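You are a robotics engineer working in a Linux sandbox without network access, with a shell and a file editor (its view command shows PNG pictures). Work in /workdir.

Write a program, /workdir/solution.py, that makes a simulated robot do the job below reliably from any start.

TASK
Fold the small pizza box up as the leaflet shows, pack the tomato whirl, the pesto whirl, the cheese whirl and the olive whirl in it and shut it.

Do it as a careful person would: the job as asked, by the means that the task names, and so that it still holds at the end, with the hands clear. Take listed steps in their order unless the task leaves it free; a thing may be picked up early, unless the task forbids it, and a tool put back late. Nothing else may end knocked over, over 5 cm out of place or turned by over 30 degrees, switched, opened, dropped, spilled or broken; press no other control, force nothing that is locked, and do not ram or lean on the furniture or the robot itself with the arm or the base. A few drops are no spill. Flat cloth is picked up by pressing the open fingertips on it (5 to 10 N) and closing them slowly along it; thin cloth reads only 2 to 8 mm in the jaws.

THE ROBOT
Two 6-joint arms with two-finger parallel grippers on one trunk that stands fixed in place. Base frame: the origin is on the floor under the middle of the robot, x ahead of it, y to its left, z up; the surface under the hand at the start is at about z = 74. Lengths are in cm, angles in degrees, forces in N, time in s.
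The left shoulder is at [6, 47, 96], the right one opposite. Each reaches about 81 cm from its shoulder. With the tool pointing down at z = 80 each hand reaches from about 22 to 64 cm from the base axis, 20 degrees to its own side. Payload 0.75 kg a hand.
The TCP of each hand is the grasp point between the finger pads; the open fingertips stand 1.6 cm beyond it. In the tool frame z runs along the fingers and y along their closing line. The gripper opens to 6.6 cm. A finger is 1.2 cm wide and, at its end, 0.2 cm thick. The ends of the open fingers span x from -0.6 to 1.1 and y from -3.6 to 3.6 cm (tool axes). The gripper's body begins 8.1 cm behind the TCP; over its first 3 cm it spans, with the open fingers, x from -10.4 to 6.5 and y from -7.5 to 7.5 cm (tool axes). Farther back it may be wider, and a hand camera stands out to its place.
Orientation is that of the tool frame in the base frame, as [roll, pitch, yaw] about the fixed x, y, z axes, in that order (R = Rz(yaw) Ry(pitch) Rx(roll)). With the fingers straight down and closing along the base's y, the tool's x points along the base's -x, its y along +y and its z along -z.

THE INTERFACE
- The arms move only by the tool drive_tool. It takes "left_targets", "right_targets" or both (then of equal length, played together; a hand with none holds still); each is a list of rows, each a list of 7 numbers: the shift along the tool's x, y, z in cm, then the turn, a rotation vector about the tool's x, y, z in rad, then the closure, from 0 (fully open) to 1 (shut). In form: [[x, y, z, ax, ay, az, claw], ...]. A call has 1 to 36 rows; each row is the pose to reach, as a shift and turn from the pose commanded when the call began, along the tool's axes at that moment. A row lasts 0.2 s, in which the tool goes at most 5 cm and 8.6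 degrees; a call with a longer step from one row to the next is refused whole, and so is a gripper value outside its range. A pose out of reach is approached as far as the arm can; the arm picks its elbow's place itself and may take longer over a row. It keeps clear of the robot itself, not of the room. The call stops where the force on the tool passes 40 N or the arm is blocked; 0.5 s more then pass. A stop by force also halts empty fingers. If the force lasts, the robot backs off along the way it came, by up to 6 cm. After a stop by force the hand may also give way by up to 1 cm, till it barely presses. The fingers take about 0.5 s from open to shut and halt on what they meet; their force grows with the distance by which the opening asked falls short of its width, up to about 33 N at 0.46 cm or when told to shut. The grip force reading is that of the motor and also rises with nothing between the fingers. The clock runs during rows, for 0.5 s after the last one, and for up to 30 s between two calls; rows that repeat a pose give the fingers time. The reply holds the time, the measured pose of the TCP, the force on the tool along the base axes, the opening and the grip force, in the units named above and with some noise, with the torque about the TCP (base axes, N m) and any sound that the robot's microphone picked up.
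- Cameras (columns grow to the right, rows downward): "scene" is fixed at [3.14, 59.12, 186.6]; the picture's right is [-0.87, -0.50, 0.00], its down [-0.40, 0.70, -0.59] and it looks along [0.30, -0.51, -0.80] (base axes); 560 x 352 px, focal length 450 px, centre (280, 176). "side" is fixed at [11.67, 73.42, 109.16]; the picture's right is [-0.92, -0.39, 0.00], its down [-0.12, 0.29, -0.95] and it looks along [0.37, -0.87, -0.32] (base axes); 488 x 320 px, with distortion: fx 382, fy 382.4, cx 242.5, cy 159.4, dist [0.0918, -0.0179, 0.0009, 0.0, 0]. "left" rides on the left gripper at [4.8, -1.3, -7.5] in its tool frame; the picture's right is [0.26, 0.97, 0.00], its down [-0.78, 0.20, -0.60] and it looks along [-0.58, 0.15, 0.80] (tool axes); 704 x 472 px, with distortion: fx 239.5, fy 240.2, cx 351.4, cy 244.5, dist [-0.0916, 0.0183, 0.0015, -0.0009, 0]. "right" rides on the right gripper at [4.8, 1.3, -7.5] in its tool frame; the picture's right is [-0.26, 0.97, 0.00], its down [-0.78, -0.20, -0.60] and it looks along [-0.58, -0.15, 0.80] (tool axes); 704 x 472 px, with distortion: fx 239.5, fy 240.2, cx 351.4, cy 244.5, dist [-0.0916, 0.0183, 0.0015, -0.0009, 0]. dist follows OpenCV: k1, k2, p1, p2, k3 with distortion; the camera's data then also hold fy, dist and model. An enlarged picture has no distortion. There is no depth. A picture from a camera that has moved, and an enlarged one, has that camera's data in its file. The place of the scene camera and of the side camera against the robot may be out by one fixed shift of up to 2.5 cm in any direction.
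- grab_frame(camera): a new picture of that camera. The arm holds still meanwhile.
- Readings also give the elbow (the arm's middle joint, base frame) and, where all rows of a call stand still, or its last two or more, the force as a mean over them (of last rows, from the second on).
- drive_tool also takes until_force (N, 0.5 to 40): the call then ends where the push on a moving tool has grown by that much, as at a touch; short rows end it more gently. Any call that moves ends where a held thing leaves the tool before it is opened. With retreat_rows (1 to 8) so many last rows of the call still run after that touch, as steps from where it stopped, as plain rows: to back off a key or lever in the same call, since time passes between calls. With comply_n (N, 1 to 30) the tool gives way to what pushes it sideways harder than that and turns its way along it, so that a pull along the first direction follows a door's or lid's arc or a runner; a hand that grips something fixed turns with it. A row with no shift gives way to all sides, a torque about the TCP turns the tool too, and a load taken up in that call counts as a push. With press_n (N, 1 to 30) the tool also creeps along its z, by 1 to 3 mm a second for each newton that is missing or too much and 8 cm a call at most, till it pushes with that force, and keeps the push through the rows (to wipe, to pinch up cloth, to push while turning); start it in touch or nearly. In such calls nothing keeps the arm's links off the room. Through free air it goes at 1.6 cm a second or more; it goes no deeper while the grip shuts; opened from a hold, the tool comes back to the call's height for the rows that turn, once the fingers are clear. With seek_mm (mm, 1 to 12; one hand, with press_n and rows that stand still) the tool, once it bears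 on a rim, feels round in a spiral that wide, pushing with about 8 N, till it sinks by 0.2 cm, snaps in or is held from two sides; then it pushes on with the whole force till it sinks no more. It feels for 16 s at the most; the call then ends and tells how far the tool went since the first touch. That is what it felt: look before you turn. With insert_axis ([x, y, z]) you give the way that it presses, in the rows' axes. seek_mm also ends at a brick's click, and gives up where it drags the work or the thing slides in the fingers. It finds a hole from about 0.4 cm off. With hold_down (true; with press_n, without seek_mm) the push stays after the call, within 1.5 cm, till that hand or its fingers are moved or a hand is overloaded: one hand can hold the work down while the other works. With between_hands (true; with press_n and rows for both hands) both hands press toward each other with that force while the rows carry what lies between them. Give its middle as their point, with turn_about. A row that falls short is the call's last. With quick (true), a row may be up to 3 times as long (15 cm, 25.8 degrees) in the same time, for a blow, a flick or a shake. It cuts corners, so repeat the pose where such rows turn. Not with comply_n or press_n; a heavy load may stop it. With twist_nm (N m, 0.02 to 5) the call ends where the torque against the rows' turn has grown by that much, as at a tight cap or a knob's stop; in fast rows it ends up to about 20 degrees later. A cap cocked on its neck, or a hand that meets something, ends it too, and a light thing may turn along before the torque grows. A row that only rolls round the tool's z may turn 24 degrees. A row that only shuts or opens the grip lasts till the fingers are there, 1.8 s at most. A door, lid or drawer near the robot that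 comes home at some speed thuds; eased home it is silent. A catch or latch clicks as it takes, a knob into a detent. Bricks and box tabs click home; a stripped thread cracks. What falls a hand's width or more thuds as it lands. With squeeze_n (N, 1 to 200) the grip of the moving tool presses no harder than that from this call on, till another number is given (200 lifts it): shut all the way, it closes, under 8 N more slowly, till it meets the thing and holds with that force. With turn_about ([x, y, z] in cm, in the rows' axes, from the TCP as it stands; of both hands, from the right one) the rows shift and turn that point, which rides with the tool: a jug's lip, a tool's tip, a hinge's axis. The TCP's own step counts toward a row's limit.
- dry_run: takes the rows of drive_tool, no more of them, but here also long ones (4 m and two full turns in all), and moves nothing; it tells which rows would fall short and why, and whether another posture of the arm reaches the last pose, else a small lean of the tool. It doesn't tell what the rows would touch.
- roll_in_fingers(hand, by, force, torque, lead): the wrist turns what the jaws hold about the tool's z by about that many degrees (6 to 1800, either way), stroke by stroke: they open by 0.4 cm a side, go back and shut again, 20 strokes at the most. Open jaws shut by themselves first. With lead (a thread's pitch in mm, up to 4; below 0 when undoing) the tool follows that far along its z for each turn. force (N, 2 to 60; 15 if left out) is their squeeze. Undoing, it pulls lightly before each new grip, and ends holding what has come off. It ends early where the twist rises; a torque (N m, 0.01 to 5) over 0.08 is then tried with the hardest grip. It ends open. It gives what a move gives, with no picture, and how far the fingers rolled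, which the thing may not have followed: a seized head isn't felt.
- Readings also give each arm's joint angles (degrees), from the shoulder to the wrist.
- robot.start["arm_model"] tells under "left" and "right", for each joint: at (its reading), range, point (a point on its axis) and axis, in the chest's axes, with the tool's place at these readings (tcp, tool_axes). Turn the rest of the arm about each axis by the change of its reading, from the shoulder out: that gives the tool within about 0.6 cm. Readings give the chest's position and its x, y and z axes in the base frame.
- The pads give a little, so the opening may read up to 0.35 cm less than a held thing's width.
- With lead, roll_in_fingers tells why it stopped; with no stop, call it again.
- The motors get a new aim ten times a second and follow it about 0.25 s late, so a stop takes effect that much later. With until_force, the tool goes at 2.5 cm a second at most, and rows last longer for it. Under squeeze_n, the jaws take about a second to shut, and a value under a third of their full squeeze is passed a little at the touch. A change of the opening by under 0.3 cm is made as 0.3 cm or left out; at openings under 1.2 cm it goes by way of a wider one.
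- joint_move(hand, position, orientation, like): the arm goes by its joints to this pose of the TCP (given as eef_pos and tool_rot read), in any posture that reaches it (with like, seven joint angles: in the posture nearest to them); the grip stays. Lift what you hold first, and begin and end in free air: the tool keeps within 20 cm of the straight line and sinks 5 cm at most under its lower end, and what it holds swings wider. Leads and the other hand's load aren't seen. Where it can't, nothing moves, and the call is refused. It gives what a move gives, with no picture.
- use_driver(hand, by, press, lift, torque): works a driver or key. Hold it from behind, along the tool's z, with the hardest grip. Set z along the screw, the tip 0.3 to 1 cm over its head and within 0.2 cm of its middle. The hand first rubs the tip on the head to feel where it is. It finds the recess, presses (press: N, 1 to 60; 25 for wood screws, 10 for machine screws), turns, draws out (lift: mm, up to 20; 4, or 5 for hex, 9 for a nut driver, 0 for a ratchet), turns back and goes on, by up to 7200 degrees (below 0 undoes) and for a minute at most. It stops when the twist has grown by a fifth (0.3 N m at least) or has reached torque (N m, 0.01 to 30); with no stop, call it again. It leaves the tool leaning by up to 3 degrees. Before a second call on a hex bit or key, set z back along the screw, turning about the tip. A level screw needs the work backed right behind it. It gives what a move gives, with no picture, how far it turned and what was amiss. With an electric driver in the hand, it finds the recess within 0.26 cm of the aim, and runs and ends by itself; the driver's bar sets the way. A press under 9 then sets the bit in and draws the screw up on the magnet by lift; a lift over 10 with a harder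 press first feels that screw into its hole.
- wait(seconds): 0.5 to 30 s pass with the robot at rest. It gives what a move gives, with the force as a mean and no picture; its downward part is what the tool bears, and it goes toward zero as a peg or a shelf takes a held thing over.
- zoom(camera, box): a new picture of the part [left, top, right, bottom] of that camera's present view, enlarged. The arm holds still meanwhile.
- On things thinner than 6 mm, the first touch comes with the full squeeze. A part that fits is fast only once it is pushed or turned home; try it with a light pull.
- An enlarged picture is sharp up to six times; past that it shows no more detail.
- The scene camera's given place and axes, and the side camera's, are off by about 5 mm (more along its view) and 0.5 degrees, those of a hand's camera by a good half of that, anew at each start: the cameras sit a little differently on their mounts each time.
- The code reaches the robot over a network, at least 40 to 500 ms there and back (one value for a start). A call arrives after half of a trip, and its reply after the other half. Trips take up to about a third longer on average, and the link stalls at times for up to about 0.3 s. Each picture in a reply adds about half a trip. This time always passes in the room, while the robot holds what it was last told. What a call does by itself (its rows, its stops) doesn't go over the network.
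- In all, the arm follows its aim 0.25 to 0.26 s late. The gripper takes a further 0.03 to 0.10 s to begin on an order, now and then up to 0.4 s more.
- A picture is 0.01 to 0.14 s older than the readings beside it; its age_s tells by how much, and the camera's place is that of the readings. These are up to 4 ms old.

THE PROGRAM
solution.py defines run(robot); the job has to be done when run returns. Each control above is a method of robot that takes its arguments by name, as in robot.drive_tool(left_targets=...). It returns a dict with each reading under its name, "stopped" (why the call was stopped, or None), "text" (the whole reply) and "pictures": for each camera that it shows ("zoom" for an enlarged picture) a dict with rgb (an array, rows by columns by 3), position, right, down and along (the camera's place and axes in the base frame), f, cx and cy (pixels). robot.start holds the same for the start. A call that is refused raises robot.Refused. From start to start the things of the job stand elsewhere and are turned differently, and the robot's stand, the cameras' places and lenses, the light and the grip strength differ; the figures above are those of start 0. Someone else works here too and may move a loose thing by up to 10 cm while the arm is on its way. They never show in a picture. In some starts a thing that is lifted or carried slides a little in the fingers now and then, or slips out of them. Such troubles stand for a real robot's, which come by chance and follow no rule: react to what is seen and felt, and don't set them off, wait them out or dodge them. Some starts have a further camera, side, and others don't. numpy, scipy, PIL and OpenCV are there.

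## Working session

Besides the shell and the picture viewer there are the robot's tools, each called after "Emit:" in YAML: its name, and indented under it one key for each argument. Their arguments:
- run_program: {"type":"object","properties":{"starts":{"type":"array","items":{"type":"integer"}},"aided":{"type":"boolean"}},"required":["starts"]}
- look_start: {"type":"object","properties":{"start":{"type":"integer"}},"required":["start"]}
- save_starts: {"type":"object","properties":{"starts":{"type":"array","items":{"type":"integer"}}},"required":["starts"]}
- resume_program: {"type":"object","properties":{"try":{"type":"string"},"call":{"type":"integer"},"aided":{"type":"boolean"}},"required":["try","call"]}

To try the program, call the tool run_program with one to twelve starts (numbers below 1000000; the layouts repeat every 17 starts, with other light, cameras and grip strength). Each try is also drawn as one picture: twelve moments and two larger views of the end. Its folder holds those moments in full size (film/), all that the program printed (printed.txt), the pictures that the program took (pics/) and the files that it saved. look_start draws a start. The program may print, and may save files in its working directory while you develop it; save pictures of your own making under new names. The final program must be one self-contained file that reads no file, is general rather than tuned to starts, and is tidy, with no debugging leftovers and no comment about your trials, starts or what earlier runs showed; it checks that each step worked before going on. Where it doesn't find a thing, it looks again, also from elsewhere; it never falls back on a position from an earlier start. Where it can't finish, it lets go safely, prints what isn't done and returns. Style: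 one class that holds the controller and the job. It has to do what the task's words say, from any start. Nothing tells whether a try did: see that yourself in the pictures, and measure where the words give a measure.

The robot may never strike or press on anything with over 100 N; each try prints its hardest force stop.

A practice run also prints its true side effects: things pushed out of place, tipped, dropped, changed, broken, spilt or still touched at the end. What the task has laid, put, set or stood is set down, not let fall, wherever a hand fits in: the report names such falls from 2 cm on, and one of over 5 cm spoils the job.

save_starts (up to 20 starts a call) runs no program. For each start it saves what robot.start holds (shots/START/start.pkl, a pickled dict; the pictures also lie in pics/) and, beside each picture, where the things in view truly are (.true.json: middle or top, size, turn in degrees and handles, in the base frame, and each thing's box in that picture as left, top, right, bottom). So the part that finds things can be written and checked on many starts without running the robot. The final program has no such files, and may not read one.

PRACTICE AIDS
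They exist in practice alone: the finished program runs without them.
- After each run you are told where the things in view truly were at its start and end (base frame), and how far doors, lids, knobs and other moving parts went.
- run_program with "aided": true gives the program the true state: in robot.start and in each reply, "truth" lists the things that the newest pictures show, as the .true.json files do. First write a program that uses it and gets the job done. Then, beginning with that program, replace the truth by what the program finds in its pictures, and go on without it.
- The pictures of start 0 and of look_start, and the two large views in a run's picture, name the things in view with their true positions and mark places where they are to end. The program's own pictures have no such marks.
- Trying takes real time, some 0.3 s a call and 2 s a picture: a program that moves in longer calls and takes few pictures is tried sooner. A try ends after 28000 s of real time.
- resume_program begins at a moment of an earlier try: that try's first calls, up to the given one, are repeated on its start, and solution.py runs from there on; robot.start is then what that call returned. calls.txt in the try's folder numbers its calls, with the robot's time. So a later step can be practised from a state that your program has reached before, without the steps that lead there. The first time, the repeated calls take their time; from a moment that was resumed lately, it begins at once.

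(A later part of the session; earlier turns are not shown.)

```bash
cd /workdir && cat fl; awk '/== 6 /{f=1} /== 7 /{f=0} f' runs/091_start33/log.txt | cut -c1-150 | head -130
```

```text
#!/bin/sh
# compact view of a folding step: ./fl RUN_start FROM TO
awk "/== $2 /{f=1} /== $3 /{if(f){print; exit}} f" /workdir/runs/$1/log.txt | python3 -c "
import sys,re
o=[];last=''
for l in sys.stdin:
    if l.startswith(('==','Trying')): o.append('\n'+l.strip()[:70]+'\n')
    elif ' bring ' in l: o.append('BRING'+l.split('->')[1].strip().replace('  ',' '))
    elif re.match(r'\s+\d+ (prise|bend|let_go)',l):
        a=l.split('|'); w=a[0].split(); t=re.findall(r'(?:[rl][sw]|fl)=(\S+)',a[1])
        if w[1]!=last and w[1]!='let_go': o.append('\n '+w[0]+' '+w[1]+' '+' '.join(re.findall(r'[rl][sw]=|fl=',a[1])))
        last=w[1]; o.append(('=>' if w[1]=='let_go' else '')+('!' if 'STOP' in l else '')+(','.join(t) or '.')+'('+re.search(r' w(\S+?)/',l)[1]+')')
    elif ' look ' in l: o.append('L('+' '.join(re.findall(r'(?:[rl][sw]|fl)=\S+|e\(\S+|FAIL',l))+')'); last=''
print(' '.join(o))"
== 6 square the back ears: ok t=933 | rbe=97 rs=89 lbe=97 ls=89 fr=89 to=90 lfe=90 in=89 rfe=90 @=36.2,24.3,178
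SAVED s6 at call 505
  505 bring [ 36.3  24.3 178. ] -> [ 39.  14. 180.]
 507 look l ok 21/74 [21, -24] box 36.2,24.4,178 e(0.0,0.1,0) rbe=87/97
   510 pull l at 0.1,-8.2,2.4 e 0.1,0.1,-0.1 w3.4/3.5 g0 F4,-1,5 | 
   511 pull l at 0.1,-8.2,2.3 e 0.1,0.0,-0.2 w0.9/0.0 g13 F0,1,5 | @=36.1,24.2,178
   512 pull l at -0.0,-8.2,2.5 e -0.0,0.0,-0.0 w0.9/0.0 g13 F-10,7,2 | @=39.0,13.9,180
   513 pull l at -0.0,-8.2,12.1 e -0.0,0.1,0.1 w6.6/6.6 g0 F-0,1,-8 | 
 515 look l ok 27/77 [27, 20] box 39.1,14.1,180 e(0.1,0.2,-0) rbe=87/97
 518 look r ok 65/138  box 39.0,14.1,180 e(0.0,0.2,-0) rbe=88/97
   521 feel_table r at 9.5,24.3,0.6 e 0.1,0.3,0.1 w6.5/6.6 g0 F2,2,25 | 
     lift 0.09
   524 prise r at 7.9,24.0,0.4 e 0.2,0.0,0.1 w6.5/6.6 g0 F-6,-12,22 | @=39.3,14.0,181
   525 prise r at 7.5,24.0,1.0 e -0.2,0.0,-0.1 w5.4/5.4 g0 F-6,-9,18 | @=39.2,14.0,181
   526 prise r at 7.3,24.0,1.4 e -0.3,-0.0,-0.0 w4.8/4.8 g0 F-7,-8,17 | 
   527 let_go r at 8.4,24.0,7.2 e -0.0,0.0,0.1 w6.6/6.6 g0 F-1,-2,-9 | @=39.2,13.9,181
 529 look r ok 64/138  box 39.2,14.1,181 e(-0.0,0.2,-0) rbe=88/97 rw=2/0
 531 look r ok 67/143  box 39.2,14.1,181 e(0.0,0.2,-0) rbe=88/97 rw=1/0
   534 feel_table r at 9.6,24.3,0.5 e 0.2,0.3,-0.0 w6.6/6.6 g0 F-1,-1,21 | 
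     lift -0.01
   536 prise r at 7.9,24.0,0.3 e 0.1,-0.0,0.1 w6.6/6.6 g0 F-7,-11,21 | @=39.5,14.0,182
   537 prise r at 7.5,24.0,1.0 e -0.2,0.0,-0.1 w5.4/5.4 g0 F-6,-7,15 | @=39.4,14.0,182
   538 prise r at 7.2,24.0,1.3 e -0.3,-0.0,-0.0 w4.8/4.8 g0 F-3,-3,16 | @=39.3,13.9,182
   539 let_go r at 8.5,23.9,6.9 e 0.1,-0.1,-0.1 w6.6/6.6 g0 F-1,-2,-7 | @=39.4,13.9,182
 541 look r ok 62/127  box 39.3,14.1,182 e(-0.1,0.2,0) rbe=89/97 rw=-0/0
 543 look r ok 66/135  box 39.4,14.1,182 e(-0.0,0.2,0) rbe=89/97 rw=1/0
   546 feel_table r at 9.4,24.3,0.5 e 0.0,0.3,-0.0 w6.5/6.6 g0 F-3,-2,19 | 
     lift -0.03
   550 prise r at 8.1,23.8,0.3 e 0.3,-0.2,0.1 w6.6/6.6 g1 F-10,-11,24 | @=39.6,14.0,183
   551 prise r at 7.8,23.8,1.0 e 0.1,-0.2,-0.0 w5.5/5.4 g0 F-11,-11,20 | 
   552 prise r at 7.4,23.9,1.2 e -0.1,-0.1,-0.1 w4.8/4.9 g0 F-10,-8,20 | @=39.5,14.0,183
   553 let_go r at 8.3,24.0,6.7 e 0.0,-0.0,-0.3 w6.6/6.6 g0 F-0,-2,-9 | @=39.6,13.9,183
 555 look r ok 68/136  box 39.5,14.2,183 e(-0.1,0.3,0) rw=-0/0
 557 look r ok 67/141  box 39.6,14.1,184 e(-0.0,0.2,1) rw=1/0
   560 feel_table r at 9.6,24.3,0.4 e 0.2,0.3,-0.1 w6.6/6.6 g0 F-1,-2,22 | 
     lift -0.08
   562 prise r at 7.9,23.9,0.3 e 0.1,-0.1,0.1 w6.6/6.6 g0 F-7,-10,21 | @=39.9,14.1,185
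   563 prise r at 7.6,24.0,1.0 e -0.1,-0.0,-0.0 w5.5/5.4 g0 F-9,-9,18 | @=39.8,14.1,185
   564 prise r at 7.3,24.0,1.2 e -0.2,0.0,-0.1 w4.7/4.9 g0 F-8,-7,18 | @=39.7,14.1,185
   565 let_go r at 8.3,24.1,6.9 e -0.1,0.1,-0.0 w6.6/6.6 g0 F3,2,-7 | @=39.9,14.1,185
 567 look r ok 68/132  box 39.8,14.3,185 e(-0.1,0.2,-0) rw=0/0
 569 look r ok 70/138  box 39.8,14.3,185 e(-0.1,0.2,0) rw=1/0
   572 feel_table r at 9.7,24.2,0.5 e 0.3,0.2,-0.0 w6.6/6.6 g1 F2,3,22 | 
     lift 0.0
   575 prise r at 7.8,24.2,0.3 e 0.1,0.2,0.0 w6.5/6.6 g0 F-8,-12,21 | @=40.1,14.3,187
   576 prise r at 7.5,24.1,1.0 e -0.2,0.1,-0.1 w5.4/5.4 g0 F-7,-7,14 | 
   577 prise r at 7.3,24.1,1.2 e -0.3,0.1,-0.1 w4.7/4.8 g0 F-6,-6,16 | @=40.0,14.2,186
   578 let_go r at 8.5,24.3,6.9 e 0.1,0.3,-0.1 w6.6/6.6 g0 F4,6,-7 | @=40.1,14.2,186
  579 bring [ 39.8  14.3 185. ] -> [ 38.  14. 180.]
 581 look l ok 30/78  box 40.0,14.5,186 e(-0.1,0.3,0) rw=5
   583 pull l at 0.1,-8.3,2.5 e 0.1,0.0,0.0 w3.5/3.5 g0 F2,-3,6 | 
   584 pull l at 0.1,-8.4,2.3 e 0.1,-0.1,-0.2 w0.9/0.0 g11 F3,-2,8 | in=91 @=40.1,14.3,186
   585 pull l at 0.1,-8.2,2.4 e 0.1,0.1,-0.1 w0.9/0.0 g10 F11,-7,-7 | @=38.2,13.8,180
   586 pull l at 0.1,-8.1,12.0 e 0.1,0.1,-0.0 w6.6/6.6 g0 F-0,1,-9 | 
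 588 look l ok 33/80  box 38.0,14.0,180 e(-0.2,0.2,0) rw=5
 591 look r ok 61/117  box 38.0,14.1,180 e(-0.2,0.3,0) rw=-0/0
 593 look r ok 70/134  box 38.1,14.0,180 e(-0.1,0.2,0) rw=1/0
   596 feel_table r at 9.5,24.2,0.5 e 0.1,0.2,-0.0 w6.6/6.6 g0 F-6,-7,20 | 
     lift -0.0
   599 prise r at 8.0,23.9,0.3 e 0.2,-0.1,0.1 w6.6/6.6 g0 F-8,-10,21 | @=38.4,14.0,182
   600 prise r at 7.6,24.0,0.9 e -0.1,-0.0,-0.1 w5.4/5.4 g0 F-7,-9,18 | @=38.3,13.9,182
   601 prise r at 7.2,24.0,1.2 e -0.3,0.0,-0.1 w4.7/4.8 g0 F-7,-8,18 | 
   602 let_go r at 8.3,24.1,6.8 e -0.1,0.1,-0.2 w6.6/6.6 g0 F-1,-3,-7 | @=38.3,13.8,182
 604 look r ok 74/144  box 38.1,14.0,182 e(-0.2,0.2,-0) rw=3/0
 606 look r ok 71/140  box 38.1,14.0,182 e(-0.2,0.2,-0) rw=2/0
   609 feel_table r at 9.5,24.1,0.5 e 0.1,0.1,0.0 w6.6/6.6 g0 F-1,-2,19 | 
     lift 0.02
   611 prise r at 7.8,24.1,0.3 e 0.0,0.1,0.1 w6.6/6.6 g0 F-6,-12,22 | @=38.6,13.9,183
   612 prise r at 7.6,24.1,1.0 e -0.1,0.1,-0.1 w5.5/5.4 g0 F-8,-8,18 | @=38.5,13.9,183
   613 prise r at 7.2,24.1,1.3 e -0.3,0.1,-0.1 w4.8/4.9 g0 F-8,-8,18 | 
   614 let_go r at 8.2,24.1,6.9 e -0.1,0.1,-0.1 w6.6/6.6 g0 F-0,-2,-9 | @=38.6,13.9,183
 616 look r ok 67/130  box 38.3,14.2,184 e(-0.3,0.3,1) rw=2/0
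 618 look r ok 71/136  box 38.3,14.2,183 e(-0.3,0.3,0) rw=1/0
   622 feel_table r at 9.4,24.2,0.5 e 0.1,0.2,-0.0 w6.6/6.6 g0 F0,2,21 | 
     lift -0.01
   625 prise r at 7.8,24.1,0.3 e 0.0,0.1,0.1 w6.6/6.6 g0 F-5,-9,19 | @=38.8,14.1,185
   626 prise r at 7.5,24.2,1.0 e -0.2,0.2,-0.1 w5.4/5.4 g0 F-7,-8,17 | 
   627 prise r at 7.2,24.2,1.2 e -0.3,0.2,-0.1 w4.7/4.8 g0 F-8,-8,16 | @=38.7,14.0,185
   628 let_go r at 8.4,24.2,6.9 e -0.0,0.2,-0.0 w6.6/6.6 g0 F-1,-2,-7 | @=38.8,14.0,185
 630 look r ok 71/135  box 38.5,14.3,185 e(-0.3,0.3,0) rw=2/1
 632 look r ok 71/139  box 38.5,14.3,185 e(-0.3,0.3,0) rw=2/1
   635 feel_table r at 9.4,24.2,0.5 e 0.1,0.2,0.0 w6.6/6.6 g0 F-0,-1,20 | 
     lift 0.01
   637 prise r at 7.9,24.1,0.3 e 0.1,0.1,0.1 w6.6/6.6 g0 F-7,-11,21 | @=39.0,14.2,186
   638 prise r at 7.7,24.1,0.9 e 0.0,0.1,-0.1 w5.5/5.4 g0 F-9,-9,18 | @=38.9,14.2,186
   639 prise r at 7.3,24.1,1.3 e -0.2,0.1,-0.1 w4.8/4.9 g0 F-10,-9,19 | @=38.9,14.1,186
   640 let_go r at 8.5,24.3,6.9 e 0.1,0.3,-0.1 w6.6/6.6 g0 F0,-1,-7 | @=39.0,14.1,186
 642 look r ok 67/126  box 38.6,14.4,187 e(-0.4,0.3,1) rw=1/0
 644 look r ok 71/135  box 38.6,14.4,187 e(-0.4,0.3,1) rw=1/0
   648 feel_table r at 9.4,24.1,0.5 e 0.0,0.1,0.0 w6.6/6.6 g0 F2,7,21 | 
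     lift 0.04
   650 prise r at 7.9,24.0,0.3 e 0.2,0.0,0.1 w6.5/6.6 g0 F-7,-9,19 | @=39.2,14.3,188
   651 prise r at 7.7,24.1,1.0 e -0.0,0.1,-0.1 w5.5/5.4 g0 F-10,-10,20 | 
   652 prise r at 7.3,24.1,1.3 e -0.3,0.1,-0.1 w4.7/4.9 g0 F-10,-9,18 | @=39.1,14.3,188
   653 let_go r at 8.4,24.2,6.9 e 0.0,0.2,-0.2 w6.6/6.6 g0 F-1,-2,-8 | @=39.2,14.2,188
 655 look r ok 72/136  box 38.8,14.6,188 e(-0.4,0.4,0) rw=3/1
 657 look r ok 73/141  box 38.8,14.6,188 e(-0.4,0.4,0) rw=2/1
   660 feel_table r at 9.5,24.2,0.5 e 0.2,0.2,-0.0 w6.6/6.6 g0 F1,5,23 | 
     lift 0.02
   662 prise r at 7.9,24.0,0.4 e 0.1,-0.0,0.1 w6.6/6.6 g0 F-8,-11,22 | @=39.5,14.5,189
   663 prise r at 7.7,24.0,1.0 e -0.1,0.0,-0.1 w5.6/5.4 g0 F-9,-8,17 | @=39.4,14.5,189
   664 prise r at 7.3,24.0,1.3 e -0.2,0.0,-0.1 w4.9/4.9 g0 F-8,-8,17 | @=39.4,14.4,189
   665 let_go r at 8.5,24.2,6.7 e 0.2,0.2,-0.3 w6.6/6.6 g0 F2,2,-7 | @=39.5,14.4,189
  666 bring [ 38.8  14.6 188.2] -> [ 39.  14. 180.]
 668 look l ok 30/69  box 39.3,14.7,189 e(-0.2,0.3,0) rw=6
   670 pull l at 0.0,-8.3,2.5 e 0.0,0.0,-0.0 w3.5/3.5 g0 F2,-2,4 | 
   671 pull l at 0.1,-8.3,2.3 e 0.1,-0.0,-0.2 w0.9/0.0 g11 F3,-3,7 | @=39.5,14.5,189
   672 pull l at -0.1,-8.4,2.5 e -0.1,-0.1,-0.0 w0.9/0.0 g10 F-11,8,3 | @=39.3,13.9,180
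   673 pull l at -0.1,-8.4,11.9 e -0.1,-0.1,-0.1 w6.6/6.6 g0 F-1,0,-8 | to=88
 675 look l ok 32/73  box 39.1,14.1,180 e(-0.2,0.2,0) rw=6
 678 look r ok 70/131  box 39.0,14.2,180 e(-0.3,0.3,0) rw=0/0
 680 look r ok 72/136  box 39.0,14.2,180 e(-0.3,0.3,-0) rw=2/0
   683 feel_table r at 9.6,24.2,0.5 e 0.2,0.2,-0.0 w6.6/6.6 g0 F-1,-5,21 | 
     lift -0.0
   686 prise r at 7.9,24.0,0.3 e 0.1,-0.0,0.1 w6.6/6.6 g0 F-6,-9,20 | @=39.6,14.0,181
   687 prise r at 7.6,24.0,1.0 e -0.1,-0.0,-0.0 w5.3/5.4 g0 F-7,-8,16 | @=39.5,14.0,181
   688 prise r at 7.3,23.9,1.2 e -0.2,-0.1,-0.1 w4.6/4.7 g0 F-7,-7,16 | @=39.4,13.9,181
   689 let_go r at 8.5,24.1,7.1 e 0.1,0.1,0.1 w6.6/6.6 g0 F-1,-3,-8 | @=39.5,13.9,181
 691 look r ok 62/120  box 39.2,14.2,181 e(-0.3,0.3,0) rw=2/0
 693 look r ok 71/133  box 39.2,14.2,181 e(-0.3,0.3,0) rw=1/0
   696 feel_table r at 9.5,24.3,0.5 e 0.2,0.3,-0.0 w6.6/6.6 g0 F1,3,24 | 
     lift 0.0
   698 prise r at 7.9,24.1,0.3 e 0.1,0.1,0.1 w6.6/6.6 g0 F-6,-10,22 | @=39.8,14.1,183
   699 prise r at 7.5,24.1,1.0 e -0.2,0.1,-0.1 w5.4/5.4 g0 F-7,-8,17 | @=39.7,14.1,183
   700 prise r at 7.2,24.1,1.3 e -0.4,0.1,-0.1 w4.7/4.8 g0 F-8,-10,19 | @=39.6,14.1,183
   701 let_go r at 8.3,24.0,7.0 e -0.1,0.0,0.0 w6.6/6.6 g0 F-0,-3,-9 | @=39.7,14.1,182
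 703 look r ok 76/143  box 39.4,14.3,183 e(-0.3,0.2,1) rw=3/0
 705 look r ok 71/139  box 39.4,14.3,183 e(-0.3,0.2,1) rw=2/0
   708 feel_table r at 9.5,24.2,0.5 e 0.1,0.2,0.0 w6.6/6.6 g0 F1,4,25 | 
     lift 0.01
```

```bash
cd /workdir && cat e3.py; cat p1_arm.py
```

```text
from dev import *
def trial(s,job,name,skim=0.93,pre=0.4,bias=0,shut0=-6,shut1=-1,press=15,sq=9,wait=0,slow=1,lean=0,yaw=0,close=1.2,top=6,lo=-5.5):
    hand=job.hand; out=sys.stdout; sys.stdout=open('/dev/null','w')
    s.hover(hand,lambda: s.jaws(job,1.5,0,OPEN,9))
    inside=OPEN-job.width
    s.feel_table(job,inside-0.7)
    inward=-s.way(*s.outward[s.index[job.panel]])
    def J(*a,**k):
        g=s.jaws(job,*a,**k); g.frame=s.rot(UP,yaw)@s.rot(inward,lean)@g.frame; g.tip=g.tip+UP*0.4*abs(np.sin(np.radians(lean))); return g
    above=J(inside-0.5,-8,OPEN,1.8); inside+=pre
    landing=[J(inside-0.5-pre,-8,OPEN,skim,rest=1),J(inside,-8,OPEN,skim),J(inside,lo,OPEN,max(CARD,-0.102*lo),press)]
    tilts=np.r_[np.linspace(lo,0,9*slow),np.linspace(1.5,top,4*slow)]
    pinch=[J(inside-shut/4,tilt,OPEN-shut/2,max(CARD,-0.105*tilt),press,OPEN-close*shut) for tilt,shut in zip(tilts,np.interp(tilts,(shut0,shut1),(0,1)))]
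    for g in pinch[2:2+bool(wait)]: g.rest=wait
    s.travel(hand,above,0.2); P=lambda:np.array(s.robot.T[job.panel]['centre'])@inward; p0=P(); b=s.robot.T['box']; e=(s.placed(job.panel,(job.at[0]+np.sign(job.at[0])*1.9,22.4))[0]-s.robot.T[job.panel]['centre'])@inward
    ok=s.move(hand,*landing,step=0.4,turn=2); a0=s.robot.T[job.panel]['now']; w0=s.opening(hand); p1=P()
    ok=ok and s.move(hand,*pinch,squeeze_n=sq); a=s.robot.T[job.panel]['now']; w=s.opening(hand); F=s.reading[hand+'_force']
    s.let_go(job,inside,top); r=s.robot.T[job.panel]['now']; p2=P(); s.expect(job.panel,0,1); s.disturb(0.5,1)
    sys.stdout=out; print(f"{name:14s} ok={int(ok)} lift {job.lift:.2f} land {a0:.0f} w{w0:.2f} -> {a:.0f} w{w:.2f} rest {r:.0f} e {e:.2f} moved {p1-p0:.1f} {p2-p1:.1f} yaw {s.yaw:.0f}")
def series(s,side,V,reps=2):
    sign=SIDES[side]; job=s.job("right",f"{side} wing",(7.7*sign,24),sign,4.3)
    for r in range(reps):
        for n,k in V.items():
            out=sys.stdout; sys.stdout=open('/dev/null','w'); s.arrange((38,14),right=s.fold_poses(job)); sys.stdout=out
            try: trial(s,job,n,**k)
            except Stuck as e: sys.stdout=out; print(n,e); s.withdraw()
V={'base':{},'pre.9':dict(pre=.9),'pre0':dict(pre=0),'skim.8':dict(skim=.8),'skim1.05':dict(skim=1.05),'early':dict(shut0=-7,shut1=-4.5),'wait':dict(shut0=-7,shut1=-4.5,wait=3),
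   'sq5':dict(sq=5),'sq15':dict(sq=15),'press9':dict(press=9),'press20':dict(press=20),'slow':dict(slow=2),'lean+10':dict(lean=10),'lean-10':dict(lean=-10),'yaw+12':dict(yaw=12),'yaw-12':dict(yaw=-12),
   'lo-8':dict(lo=-8,shut0=-8.5,shut1=-3.5)}
V2={'base':{},'pre.9':dict(pre=.9),'late':dict(shut0=-4,shut1=0),'late pre.9':dict(shut0=-4,shut1=0,pre=.9),'sq5':dict(sq=5),'press20':dict(press=20),'slow':dict(slow=2),
 'lo-4':dict(lo=-4,shut0=-4.5,shut1=-1),'lo-3':dict(lo=-3,shut0=-3.5,shut1=0),'yaw+5':dict(yaw=5),'yaw-5':dict(yaw=-5),'close2':dict(close=2,shut1=2)}
B=dict(shut0=-4,shut1=0,pre=.9)
V3={f'{n} {y}':dict(B,yaw=y,**k) for n,k in {'B':{},'pre1.4':dict(pre=1.4),'cl.7':dict(close=.7),'later':dict(shut0=-2.5,shut1=2),'sq15':dict(sq=15),'lo-7':dict(lo=-7)}.items() for y in (5,-5,10,-10)}
    # ------------------------------------------------------------------ the arms

    def build_arm(self, hand):
        model = self.reading["arm_model"][hand]
        chest, axes = np.array(self.reading["chest position"]), np.array(self.reading["chest axes"])
        return SimpleNamespace(
            zero=np.array(model["at"])[JOINTS],
            limits=np.array(model["range"])[JOINTS].T,
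            points=np.array(model["point"])[JOINTS] @ axes + chest,
            axes=self.unit(np.array(model["axis"])[JOINTS] @ axes),
            tcp=np.array(model["tcp"]) @ axes + chest,
            frame=Rotation.from_matrix((np.array(model["tool_axes"]) @ axes).T).as_matrix(),
            gap=OPEN, mount=np.zeros(6), trust=0, cast=None, held=None)

    def joints(self, hand):
        return np.array(self.reading[hand + "_joint angles"], float)[JOINTS]

    def forward(self, hand, joints):
        """The fingertips' middle, the tool's axes, and each joint's point and axis."""
        arm = self.arms[hand]
        turn, shift, points, axes = np.eye(3), np.zeros(3), [], []
        for point, axis, angle in zip(arm.points, arm.axes, joints - arm.zero):
            points.append(turn @ point + shift)
            axes.append(turn @ axis)
            turn = turn @ self.rot(axis, angle)
            shift = points[-1] - turn @ point
        frame = turn @ arm.frame
        return turn @ arm.tcp + shift + frame @ TIP, frame, np.array(points), np.array(axes)

    def eased(self, hand, tip, frame):
        """The tool's axes, leant about the fingertips as far as it takes to keep the wrist in reach."""
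        line = tip - self.arms[hand].points[1]
        length = np.linalg.norm(line)
        most = np.arccos(np.clip((length ** 2 + HAND ** 2 - REACH ** 2) / (2 * length * HAND), -1, 1))
        lean = np.degrees(np.arccos(frame[:, 2] @ line / length) - most)
        return self.rot(self.unit(np.cross(frame[:, 2], line)), max(lean, 0)) @ frame

    def inverse(self, hand, tip, frame, seed, margin=0.0):
        """The joint readings at which the hand truly has this pose, and by how much they miss it."""
        low, high = self.arms[hand].limits
        offsets, joints, frame = self.state[OFFSETS[hand]], np.array(seed, float), self.eased(hand, tip, frame)
        for _ in range(40):
            at, axes_now, points, axes = self.forward(hand, joints + offsets)
            error = np.r_[tip - at, 0.35 * self.rotvec(frame @ axes_now.T)]
            if np.abs(error).max() < 2e-3:
                break
            slope = np.c_[np.radians(np.cross(axes, at - points)), 0.35 * axes].T
            step = slope.T @ np.linalg.solve(slope @ slope.T + 1e-4 * np.eye(6), error)
            joints = np.clip(joints + step * min(1, 17 / np.abs(step).max()), low + margin, high - margin)
        return joints, np.linalg.norm(error)

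    def posture(self, hand, goal):
        """Joint angles for a pose, found afresh, and by how much they miss it."""
        arm = self.arms[hand]
        seed = np.array([0.0, 20, 70, 0, 85, 0])
        bearing = [np.degrees(np.arctan2(*(point - arm.points[0])[1::-1]))
                   for point in (self.forward(hand, seed)[0], goal.tip - HAND * goal.frame[:, 2])]
        seed[0] = np.sign(arm.axes[0, 2]) * self.wrap(bearing[1] - bearing[0])
        return min((self.inverse(hand, goal.tip, goal.frame, seed + [0, 0, 0, 0, 0, roll], 3) for roll in (0, 110, -110)),
                   key=lambda found: round(found[1], 1))

    def strain(self, hand, goals):
        """How awkward a path is: the worst miss, and else how near the wrist comes to the end of its roll."""
        joints, worst = self.posture(hand, goals[0])[0], 0
        for goal in goals:
            joints, miss = self.inverse(hand, goal.tip, goal.frame, joints, 3)
            worst = max(worst, 100 * miss + abs(joints[5]))
        return worst

    def pose(self, hand):
        """Where the fingertips' middle and the tool's axes truly are."""
        return self.forward(hand, self.joints(hand) + self.state[OFFSETS[hand]])[:2]

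    def opening(self, hand):
        return self.reading[hand + "_opening"]

    @staticmethod
    def goal(tip=None, frame=None, gap=None, push=(0, 0, 0), finger=0.0, rest=0):
        """A pose and opening to reach, the force to exert there at this place along the jaws, and rows to stay."""
        return SimpleNamespace(tip=tip, frame=frame, gap=gap, push=np.array(push, float), finger=finger, rest=rest)

    def lead(self, hand, joints, wrench=np.zeros(6)):
        """How far the soft joints must be told ahead to bear the hand and exert this force and torque."""
        tip, frame, points, axes = self.forward(hand, joints + self.state[OFFSETS[hand]])
        wrench = wrench + WEIGHT * np.r_[UP, np.cross(UP, WEIGHT_BEHIND * frame[:, 2])]
        return np.degrees(np.c_[np.cross(axes, tip - points), axes] @ wrench / 100 / STIFFNESS)

    def resume(self, hand):
        """Take up an arm that has been told to stay where it is."""
        arm = self.arms[hand]
        arm.aim, arm.sense, arm.load, arm.gain = self.joints(hand), np.zeros(6), np.zeros(6), 0.8
        tip, frame = self.forward(hand, arm.aim + 0.75 * self.lead(hand, arm.aim))[:2]
        arm.sent = tip - frame @ TIP, frame

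    def recover(self, hand):
        """A stop of one hand leaves both told to stay where they are: give the other its push again."""
        other = HANDS[hand == "left"]
        push = self.arms[other].load[:3]
        self.resume(hand)
        self.resume(other)
        if push.any():
            self.move(other, self.goal(push=push))

    def plan(self, hand, goals, step, turn, hold):
        """Rows of joint angles, with the lead that the soft and sticky joints need to get there."""
        arm = self.arms[hand]
        offsets = self.state[OFFSETS[hand]]
        joints, sense, load, gap = arm.aim, arm.sense, arm.load, arm.gap
        tip, frame = self.forward(hand, joints + offsets)[:2]
        rows, before = [], joints + self.lead(hand, joints, load)
        for goal in goals:
            end_tip = tip if goal.tip is None else np.array(goal.tip, float)
            end_frame = frame if goal.frame is None else goal.frame
            end_gap = gap if goal.gap is None else goal.gap
            swing = self.rotvec(end_frame @ frame.T)
            end_load = np.r_[goal.push, np.cross(end_frame[:, 1] * goal.finger, goal.push)]
            count = int(np.ceil(max(1, np.linalg.norm(end_tip - tip) / step, np.linalg.norm(swing) / turn,
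                                    np.linalg.norm(end_load[:3] - load[:3]) / 5)))
            for part in np.arange(1, count + 1) / count:
                at = tip + part * (end_tip - tip)
                wrench = load + part * (end_load - load)
                reached, miss = self.inverse(hand, at, self.rot(swing, part) @ frame, joints)
                if miss > 0.5:
                    raise Stuck(f"the {hand} hand can't reach {np.round(at, 1)}")
                lead = self.lead(hand, reached, wrench)
                sense = np.clip(sense + (reached + lead - before) / 0.15, -1, 1)
                joints, before = reached, reached + lead
                rows.append(SimpleNamespace(aim=joints, sense=sense, load=wrench, gap=gap + part * (end_gap - gap),
                                            joints=before + STICTION * sense))
            rows += rows[-1:] * goal.rest
            tip, frame, gap, load = end_tip, end_frame, end_gap, end_load
        rows += rows[-1:] * max(hold, int(gap != arm.gap))
        gaps = [arm.gap] + [row.gap for row in rows]
        return [SimpleNamespace(**{**vars(row), "gap": late}) for row, late in zip(rows, gaps)]

    def steps(self, hand, rows):
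        """The tool poses to command for these rows, none too far from the one before."""
        queue, (last_tcp, last_frame) = [], self.arms[hand].sent
        for row in rows:
            tip, frame = self.forward(hand, row.joints)[:2]
            shift, swing = tip - frame @ TIP - last_tcp, self.rotvec(frame @ last_frame.T)
            count = int(np.ceil(max(1, np.linalg.norm(shift) / 4.8, np.linalg.norm(swing) / 8.3)))
            for part in np.arange(1, count + 1) / count:
                queue.append((last_tcp + part * shift, self.rot(swing, part) @ last_frame, row))
            last_tcp, last_frame = queue[-1][:2]
        return queue

    def move(self, hand, *goals, step=2.5, turn=6.0, hold=0, carrying=False, **options):
        """Go through the goals. False if the hand was stopped on the way or lost what it was carrying."""
        arm = self.arms[hand]
        queue = self.steps(hand, self.plan(hand, goals, step, turn, hold))
        while queue:
            chunk, (origin, axes) = queue[:36], arm.sent
            rows = [np.r_[(tcp - origin) @ axes, np.radians(self.rotvec(axes.T @ frame)),
                          np.clip(1 - row.gap / OPEN, 0, 1)].tolist() for tcp, frame, row in chunk]
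            self.reading = self.robot.drive_tool(**{hand + "_targets": rows}, **options)
            stopped = self.reading["stopped"]
            self.clicks += self.reading["text"].count("click")
            number = re.search(r"row (\d+)", stopped or "")
            done = min(int(number.group(1)), len(chunk)) if number else len(chunk)
            (tcp, frame, row), queue = chunk[done - 1], queue[done:]
            arm.sent, arm.aim, arm.sense, arm.load, arm.gap = (tcp, frame), row.aim, row.sense, row.load, row.gap
            if stopped:
                self.recover(hand)
                if carrying or "left the tool" not in stopped:
                    return False
                queue = self.steps(hand, [row] + [entry[2] for entry in queue])
        return "out of reach" not in self.reading["text"]

    def go(self, hand, *goals, **options):
        if not self.move(hand, *goals, **options):
            raise Stuck(f"the {hand} hand was stopped")

    def settle(self, hand, goal, within=0.2):
        """Reach a pose in free air exactly, and learn what pose the arm was truly told."""
        arm, goals = self.arms[hand], []
        change = self.posture(hand, goal)[0] - arm.aim
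        start, count = self.pose(hand)[0], int(abs(change[5]) / 60)
        for part in np.arange(1, count + 1) / (count + 1):
            midway = self.forward(hand, arm.aim + part * change + self.state[OFFSETS[hand]])[1]
            goals.append(self.goal(start + part * (goal.tip - start), midway))
        for _ in range(3):
            self.go(hand, *goals, self.goal(goal.tip, goal.frame, goal.gap), turn=8)
            goals = []
            (aimed, aimed_frame), (now, now_frame) = (self.forward(hand, q)[:2] for q in (arm.aim, self.joints(hand)))
            miss, arm.aim = np.linalg.norm(now - aimed), self.joints(hand)
            if miss > 3:
                raise Stuck(f"the {hand} hand is held back")
            tcp, sent = arm.sent
            turned = self.rot(self.rotvec(now_frame @ aimed_frame.T), arm.gain) @ sent
            arm.sent = tcp + (sent - turned) @ TIP + arm.gain * (now - aimed), turned
            arm.gain = max(0.7 * arm.gain, 0.4)
            if miss < within:
                break

    def travel(self, hand, goal, within=0.6):
        """Go to a pose in free air, over whatever part of the box is in the way."""
        tip, card = self.pose(hand)[0], self.outline()
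        apart = np.linalg.norm((card[:, None] - np.linspace(tip, goal.tip, 12))[..., :2], axis=2).min(1)
        clear = (card[:, 2] + np.select([apart < 7, apart < 13], [2.5, -2.5], -99)).max()
        if np.linalg.norm(goal.tip - tip) > 4:
            if tip[2] < clear - 0.5:
                self.go(hand, self.goal(np.r_[tip[:2], clear]))
            if goal.tip[2] < clear - 0.5:
                self.settle(hand, self.goal(np.r_[goal.tip[:2], clear], goal.frame, goal.gap), 3)
        self.settle(hand, goal, within)

    def lift(self, hand, height=10):
        self.go(hand, self.goal(), self.goal(self.pose(hand)[0] + height * UP))

    def park(self, hand):
        place = np.array(PARKING[hand], float)
        if np.linalg.norm(self.pose(hand)[0] - place) > 3:
            self.travel(hand, self.goal(place, DOWN, OPEN), 3)

    def back_off(self, hand):
        """Open the jaws and draw the hand back and up."""
        tip, frame = self.pose(hand)
        self.arms[hand].gap = self.opening(hand)
        if tip[2] < self.outline()[:, 2].max() + 3:
            self.move(hand, self.goal(gap=min(self.opening(hand) + 2, OPEN), rest=3),
                      self.goal(tip + 5 * (UP - frame[:, 2])), step=1.5, squeeze_n=200)
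```

```bash
cd /workdir && awk '/== 6 /{f=1} /== 7 /{f=0} f' runs/091_start33/log.txt | grep -E "prise|let_go|bend|lift|Trying|mount" | grep -nE "rw=|lw=|Trying|mount|STOP" | cut -c1-150 | head -40; grep -E "mount" runs/091_start*/log.txt | cut -c1-140 | head -50
```

```text
91:Trying to fold the wings: the right wing doesn't stay up.
159:   979 prise r at 7.5,24.1,1.0 e -0.2,0.1,-0.0 w5.5/5.4 g0 F-9,-10,18 | rw=3
164:   1003 prise r at 7.9,24.0,1.0 e 0.2,0.0,0.0 w6.2/5.4 g6 F-10,-12,20 | rw=27
165:   1004 prise r at 7.7,23.9,1.5 e 0.2,-0.1,0.1 w5.9/5.4 g7 F-8,-7,20 | rw=40
166:   1005 prise r at 7.6,23.9,1.8 e 0.4,-0.1,-0.0 w5.4/5.2 g6 F-14,-11,22 | rw=51
167:   1006 prise r at 7.2,23.9,2.1 e 0.4,-0.1,0.0 w5.1/5.0 g3 F-10,-5,21 | rw=62
168:   1007 let_go r at 8.1,24.2,6.9 e 0.1,0.2,-0.1 w6.6/6.6 g0 F8,10,-6 | rw=29 @=39.8,13.9,182
171:   1014 prise r at 7.8,23.9,1.1 e -0.2,-0.1,0.1 w5.6/5.4 g7 F-10,-12,21 | rw=56
172:   1015 prise r at 7.2,23.9,1.6 e -0.2,-0.1,-0.0 w4.6/4.7 g0 F-10,-10,19 | rw=83
173:   1016 prise r at 6.7,24.0,1.7 e 0.1,0.0,-0.1 w3.5/3.7 g0 F-19,-16,23 | rw=106 @=39.8,13.9,181
174:   1017 let_go r at 8.5,24.0,6.8 e 0.1,-0.0,-0.2 w6.6/6.6 g0 F10,13,-6 | rw=57 @=40.0,14.1,182
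176:   1023 bend r at 7.0,23.8,0.6 e 0.1,-0.2,0.1 w5.4/5.3 g0 F-10,-13,19 | rw=66
177:   1024 bend r at 6.4,23.9,1.2 e -0.0,-0.1,0.0 w4.6/4.8 g0 F-12,-12,19 | rw=91
178:   1025 bend r at 5.8,23.9,1.3 e 0.0,-0.1,0.1 w3.5/3.6 g0 F-13,-10,23 | rw=111
179:   1026 bend r at 5.5,23.9,1.1 e 0.2,-0.1,0.2 w2.7/2.6 g0 F-16,-13,27 | rw=128
180:   1027 let_go r at 7.5,24.1,6.8 e -0.0,0.1,-0.2 w6.6/6.6 g0 F6,6,-7 | rw=66 @=40.3,14.1,182
182:   1034 bend r at 6.4,24.0,1.1 e 0.1,0.0,0.1 w5.6/5.6 g0 F-13,-12,20 | rw=81 @=40.2,14.1,182
183:   1035 bend r at 5.5,24.0,1.4 e 0.2,0.0,0.1 w3.9/4.1 g0 F-17,-15,25 | rw=113 @=40.2,14.1,181
184:   1036 bend r at 5.0,24.1,1.0 e 0.3,0.0,0.1 w2.6/2.7 g0 F-5,-3,27 | rw=141
185:   1037 bend r STOP at 4.4,24.0,0.7 e 0.0,0.0,0.0 w1.0/0.9 g5 F6,5,4 | rw=168 @=40.2,14.0,181
186:   1038 let_go r at 6.8,24.1,7.0 e -0.1,0.1,-0.0 w6.6/6.6 g0 F8,11,-7 | rw=88 @=40.6,14.1,182
187:Trying to fold the wings: the right wing doesn't stay up.
189:   1050 bend r at 5.6,24.0,0.9 e 0.2,-0.0,0.0 w4.6/4.6 g0 F-15,-13,22 | rw=104 @=40.4,14.2,182
190:   1051 bend r at 4.9,23.9,1.4 e 0.2,-0.1,0.1 w3.6/3.8 g0 F-18,-14,24 | rw=129
191:   1052 bend r at 4.6,23.9,1.1 e 0.3,-0.1,0.1 w2.8/2.7 g0 F-21,-14,28 | rw=145
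192:   1053 bend r at 3.8,23.9,0.7 e 0.3,-0.1,0.1 w0.9/1.0 g0 F-23,-16,29 | rw=172 @=40.4,14.1,182
193:   1054 let_go r at 6.5,24.1,6.6 e 0.1,0.1,-0.4 w6.6/6.6 g0 F7,7,-7 | rw=94 @=40.8,14.1,182
241:   1207 prise r at -7.8,24.1,1.0 e -0.1,0.1,-0.0 w6.0/5.4 g6 F13,13,7 | lw=24 @=36.8,14.1,170
242:   1208 prise r at -7.6,24.2,1.4 e -0.1,0.2,-0.1 w5.5/5.4 g0 F12,12,6 | lw=11 @=36.8,14.1,169
247:   1223 prise r at -7.7,24.2,1.0 e -0.0,0.2,-0.1 w5.6/5.4 g3 F13,12,6 | lw=31 @=36.4,14.3,167
249:   1225 let_go r at -8.2,24.2,7.1 e 0.1,0.2,0.0 w6.6/6.6 g0 F-2,-1,-9 | lw=12 @=36.1,14.5,166
252:   1240 prise r at -7.8,24.1,1.1 e -0.2,0.1,-0.1 w6.0/5.4 g6 F12,12,8 | lw=38
253:   1241 prise r at -7.4,24.2,1.4 e -0.0,0.2,-0.1 w5.3/5.2 g1 F5,3,4 | lw=41 @=35.8,14.7,164
254:   1242 let_go r at -7.9,24.0,7.0 e 0.1,-0.0,-0.1 w6.6/6.6 g0 F-0,0,-8 | lw=20 @=35.7,14.7,164
257:   1249 prise r at -8.0,24.2,1.1 e 0.1,0.2,-0.1 w5.6/5.6 g2 F6,7,5 | lw=42 @=35.6,14.7,163
258:   1250 prise r at -7.8,24.2,1.7 e -0.3,0.2,-0.1 w5.0/4.9 g0 F8,5,18 | lw=61
259:   1251 prise r at -7.3,24.2,2.1 e -0.5,0.2,0.0 w4.3/4.0 g7 F5,-5,20 | lw=78
260:   1252 let_go r at -8.5,23.9,7.0 e 0.0,-0.1,-0.1 w6.6/6.6 g0 F-2,-2,-7 | lw=38 @=35.3,14.9,162
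262:   1270 prise r at -7.3,24.1,0.2 e 0.4,0.1,-0.2 w5.5/4.6 g6 F4,4,27 | lw=49
263:   1271 prise r at -7.0,24.2,0.7 e 0.6,0.2,-0.2 w4.8/4.7 g3 F6,6,12 | lw=69
runs/091_start28/log.txt:  1 mount left 0.89 [ 0.46 -0.1  -0.33 -0.01  0.03  0.1 ]
runs/091_start28/log.txt:  3 mount right 0.69 [-0.38 -0.44  0.65  0.26 -0.05 -0.54]
runs/091_start28/log.txt:  178 mount right 0.91 [-0.13 -0.11 -0.07 -0.01 -0.02  0.02]
runs/091_start33/log.txt:  1 mount left 0.9 [-0.01 -0.14 -0.05 -0.02  0.    0.05]
runs/091_start33/log.txt:  3 mount right 0.58 [-0.15 -0.64  0.76  0.29  0.01 -0.43]
runs/091_start33/log.txt:  362 mount right 0.89 [-0.09 -0.31 -0.18 -0.01  0.03  0.23]
runs/091_start34/log.txt:  1 mount left 0.88 [-0.17  0.09  0.26  0.08  0.   -0.14]
runs/091_start34/log.txt:  3 mount right 0.56 [ 0.17 -0.53  0.99  0.39  0.02 -0.68]
runs/091_start34/log.txt:  203 mount right 0.89 [ 0.24 -0.42  0.25  0.1   0.03 -0.07]
runs/091_start35/log.txt:  1 mount left 0.89 [ 0.78 -0.16 -0.19  0.11  0.11 -0.22]
runs/091_start35/log.txt:  3 mount right 0.67 [ 0.17 -0.11  0.46  0.17 -0.   -0.39]
runs/091_start35/log.txt:  175 mount right 0.86 [ 0.28  0.11 -0.28 -0.14 -0.    0.25]
runs/091_start36/log.txt:  1 mount left 0.9 [-0.24  0.25  0.08 -0.05  0.01  0.1 ]
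runs/091_start36/log.txt:  3 mount right 0.79 [ 0.05 -0.15  0.21 -0.04  0.03  0.08]
runs/091_start36/log.txt:  221 mount right 0.81 [-0.   -0.25  0.24  0.09 -0.02 -0.1 ]
runs/091_start36/log.txt:  255 mount right 0.88 [ 0.08 -0.21  0.16 -0.    0.08  0.09]
runs/091_start39/log.txt:  1 mount left 0.92 [ 0.13  0.08 -0.05  0.01  0.01 -0.04]
runs/091_start39/log.txt:  3 mount right 0.58 [-0.42 -0.51  0.87  0.39  0.05 -0.76]
runs/091_start39/log.txt:  188 mount right 0.91 [-0.18 -0.17 -0.03  0.11  0.03 -0.2 ]
runs/091_start42/log.txt:  1 mount left 0.83 [ 0.38  0.18  0.33 -0.    0.06 -0.06]
runs/091_start42/log.txt:  3 mount right 0.61 [-0.23 -0.48  1.23  0.38  0.04 -0.72]
runs/091_start42/log.txt:  8 mount left 0.93 [ 0.4   0.27 -0.11  0.14  0.02 -0.3 ]
runs/091_start42/log.txt:  204 mount right 0.85 [-0.28 -0.07  0.35  0.02 -0.08 -0.06]
runs/091_start44/log.txt:  1 mount left 0.77 [-0.13 -0.21 -0.13 -0.01  0.02  0.16]
runs/091_start44/log.txt:  3 mount right 0.67 [ 0.02 -0.11  0.58  0.27 -0.01 -0.59]
runs/091_start44/log.txt:  5 mount left 0.88 [-0.09 -0.21 -0.1  -0.    0.01  0.15]
runs/091_start44/log.txt:  186 mount right 0.89 [ 0.05  0.16 -0.17  0.   -0.04 -0.04]
runs/091_start46/log.txt:  1 mount left 0.87 [ 0.1   0.08 -0.02 -0.02  0.03 -0.08]
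runs/091_start46/log.txt:  3 mount right 0.66 [-0.37 -0.52  0.63  0.28 -0.05 -0.59]
runs/091_start46/log.txt:  234 mount right 0.81 [-0.1  -0.18 -0.19  0.04  0.   -0.02]
runs/091_start46/log.txt:  273 mount right 0.9 [-0.16 -0.19 -0.21  0.05 -0.04  0.09]
runs/091_start47/log.txt:  1 mount left 0.88 [-0.18  0.03  0.33  0.12  0.07 -0.14]
runs/091_start47/log.txt:  3 mount right 0.86 [-0.18 -0.53  0.27  0.03  0.04  0.16]
runs/091_start48/log.txt:  1 mount left 0.92 [ 0.22  0.24 -0.04 -0.04  0.05 -0.02]
runs/091_start48/log.txt:  3 mount right 0.56 [ 0.01 -0.36  0.59  0.33  0.08 -0.65]
runs/091_start48/log.txt:  228 mount right 0.89 [ 0.13 -0.   -0.22  0.06  0.06 -0.08]
runs/091_start49/log.txt:  1 mount left 0.77 [-0.07 -0.36  0.14  0.1   0.02 -0.03]
runs/091_start49/log.txt:  3 mount right 0.62 [-0.05 -0.41  0.82  0.37  0.03 -0.69]
runs/091_start49/log.txt:  5 mount right 0.81 [ 0.16 -0.13 -0.04  0.    0.    0.05]
runs/091_start49/log.txt:  7 mount left 0.83 [-0.07 -0.39  0.18  0.06 -0.    0.01]
runs/091_start49/log.txt:  10 mount left 0.88 [-0.12 -0.45  0.05  0.09  0.05 -0.03]
runs/091_start49/log.txt:  170 mount right 0.88 [ 0.03 -0.16 -0.16  0.1  -0.03 -0.11]
```

```bash
cd /workdir && sed -n 1,125p p4_job.py
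```

```text
    # ------------------------------------------------------------------ placing the box

    def facing(self, hand):
        """The azimuth from this hand's end of the box toward the other."""
        return self.yaw + (90 if hand == "left" else -90)

    def hover(self, hand, place, shapes=()):
        """Bring the hand over a pose that depends on the box, look, and correct till it is there."""
        for _ in range(4):
            self.travel(hand, place())
            self.look(hand, shapes)
            if np.linalg.norm(place().tip - self.pose(hand)[0]) < 1.5:
                return

    def carried_to(self, places, points):
        """Points that go with the box, were it at each of these places (x, y, yaw)."""
        x, y, z = self.in_box(np.array(points)).T
        moved = places[:, :1] + 1j * places[:, 1:2] + (x + 1j * y) * np.exp(1j * np.radians(places[:, 2:]))
        return np.stack(np.broadcast_arrays(moved.real, moved.imag, z + self.state[PLACE][2]), -1)

    def off_whirls(self, points):
        """The level distance of each point from the nearest loose whirl."""
        return np.linalg.norm(points[..., None, :2] - self.loose[:, :2], axis=-1).min(-1)

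    def slack(self, places, work):
        """For each place of the box, the least room that it and these poses of the hands have to spare."""
        card, level = self.carried_to(places, self.outline()[::6]), self.state[PLACE][2]
        borne = [self.spot(x, y) for x in (-6, 6) for y in (-6, 6)]
        margins = [self.limit - card[..., 0], self.off_whirls(card) - np.where(card[..., 2] > level + 8, 9, 7)]
        for hand, goals in work.items():
            body = self.carried_to(places, np.vstack([goal.tip + (BODY - TIP) @ goal.frame.T for goal in goals]))
            wrists = self.carried_to(places, [goal.tip - HAND * goal.frame[:, 2] for goal in goals])
            reach = np.linalg.norm(wrists - self.arms[hand].points[1], axis=2)
            margins += [REACH - reach, reach - 28, (body[..., ::2] - PLATFORM).max(2),
                        np.where(body[..., 2] < level + 4, 2 * (self.off_whirls(body) - 6.5), 9)]
            borne += [goal.tip + goal.finger * goal.frame[:, 1] for goal in goals if goal.push.any()]
        beyond = self.carried_to(places, borne)[..., :2] @ self.table[:, :2].T + self.table[:, 2]
        return np.hstack(margins + [-1 - beyond.max(2)]).min(1)

    def walls(self):
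        """The walls that stand, so that the box can be taken by them."""
        return [wall for wall in ("front", "right side", "left side") if self.angle(wall) > 60]

    def arrange(self, home, **work):
        """Move the box, if need be, to where the hands can take up these poses; an idle hand is parked."""
        yaws = np.arange(156, 235, 6) if self.walls() else self.yaw
        grid = np.stack(np.meshgrid(np.arange(28, 49), np.arange(0, 27), yaws), -1).reshape(-1, 3)
        places = np.vstack([[*self.state[PLACE][:2], self.yaw], grid])
        scores = (np.minimum(self.slack(places, work), 2) - 0.1 * np.linalg.norm(places[:, :2] - home, axis=1)
                  - 0.06 * np.abs(self.wrap(places[:, 2] - 180)))
        best = places[scores.argmax()]
        if scores[0] < scores.max() - 1 and not self.is_at(best):
            self.park("right")
            self.bring(best)
        for hand in HANDS:
            if hand not in work:
                self.park(hand)

    def is_at(self, place):
        turned = abs(self.wrap(place[2] - self.yaw)) > 5 and self.walls()
        return np.linalg.norm(place[:2] - self.state[PLACE][:2]) < 1.5 and not turned

    def bring(self, place):
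        """Slide the box to a place (x, y, yaw): by a wall if one stands, else under the fingertips."""
        ends = np.array([[*self.state[PLACE][:2], self.yaw], place])
        wall = max(self.walls(), default=None,
                   key=lambda wall: min(self.slack(ends, {"left": [self.on_wall(wall, 0)]}).sum(), 0) + (wall == "front"))
        for _ in range(2 if wall else 7):
            self.hover("left", lambda: self.on_wall(wall, OPEN, 12) if wall else self.on_base(8))
            if self.is_at(place):
                return
            shift = np.r_[place[:2] - self.state[PLACE][:2], 0]
            if wall:
                self.pull(wall, shift, self.wrap(place[2] - self.yaw))
            else:
                self.drag(shift * min(1.4, 8 / np.linalg.norm(shift)))
        self.look("left")

    def on_base(self, height, press=0.0):
        return self.goal(self.spot(0, 0, height), self.pointing(self.facing("left")), OPEN, -press * UP)

    def drag(self, shift):
        """Press the left fingertips on the base and slide it; it follows them only in part."""
        self.settle("left", self.on_base(1.2))
        self.go("left", self.on_base(CARD), self.on_base(CARD, 10), step=0.5)
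        self.state[PLACE] += shift
        self.move("left", self.on_base(CARD, 10), step=0.7)
        self.lift("left", 8)
        self.state[PLACE] -= 0.35 * shift
        self.disturb(0.5 + 0.2 * np.linalg.norm(shift), 3)

    def on_wall(self, wall, gap, height=2.5):
        """The left hand's jaws round the finished front wall or a side wall."""
        if wall == "front":
            return self.goal(self.spot(0, -8.28, height), self.pointing(self.yaw + 180), gap)
        out = SIDES[wall.split()[0]] * (8.15 + 3 / np.tan(np.radians(self.angle(wall))))
        return self.goal(self.spot(out, -2, height), self.pointing(self.facing("left")), gap)

    def pull(self, wall, shift, turn):
        """Take a wall in the left hand's jaws and slide the box by it."""
        self.settle("left", self.on_wall(wall, 3.5, 6.5))
        self.go("left", self.on_wall(wall, 3.5), step=1)
        self.go("left", self.goal(gap=0), hold=4, squeeze_n=10)
        goals = []
        for _ in range(6):
            self.state[PLACE] += shift / 6
            self.state[TURN] += turn / 6 * UP
            goals.append(self.on_wall(wall, 0))
        self.disturb(0.5 + 0.05 * np.linalg.norm(shift), 3 + 0.1 * abs(turn))
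        self.go("left", *goals, step=1, turn=3, hold=2)
        self.go("left", self.on_wall(wall, 3.5), self.goal(rest=2), self.on_wall(wall, OPEN, 12), squeeze_n=200)

    def pinning(self, hand, y, height=CARD, press=0.0, rest=0):
        frame = self.pointing(self.yaw + 90, 30, self.facing(hand))
        return self.goal(self.spot(0, y, height), frame, OPEN, -press * UP, rest=rest)

    def pin(self, hand, y):
        """Hold the blank down on its middle line with the open fingertips."""
        self.hover(hand, lambda: self.pinning(hand, y, 10))
        self.settle(hand, self.pinning(hand, y, 1.5))
        self.go(hand, self.pinning(hand, y, press=1, rest=2), self.pinning(hand, y, press=12), step=0.5)

    # ------------------------------------------------------------------ sides, wings and flap

    @staticmethod
```

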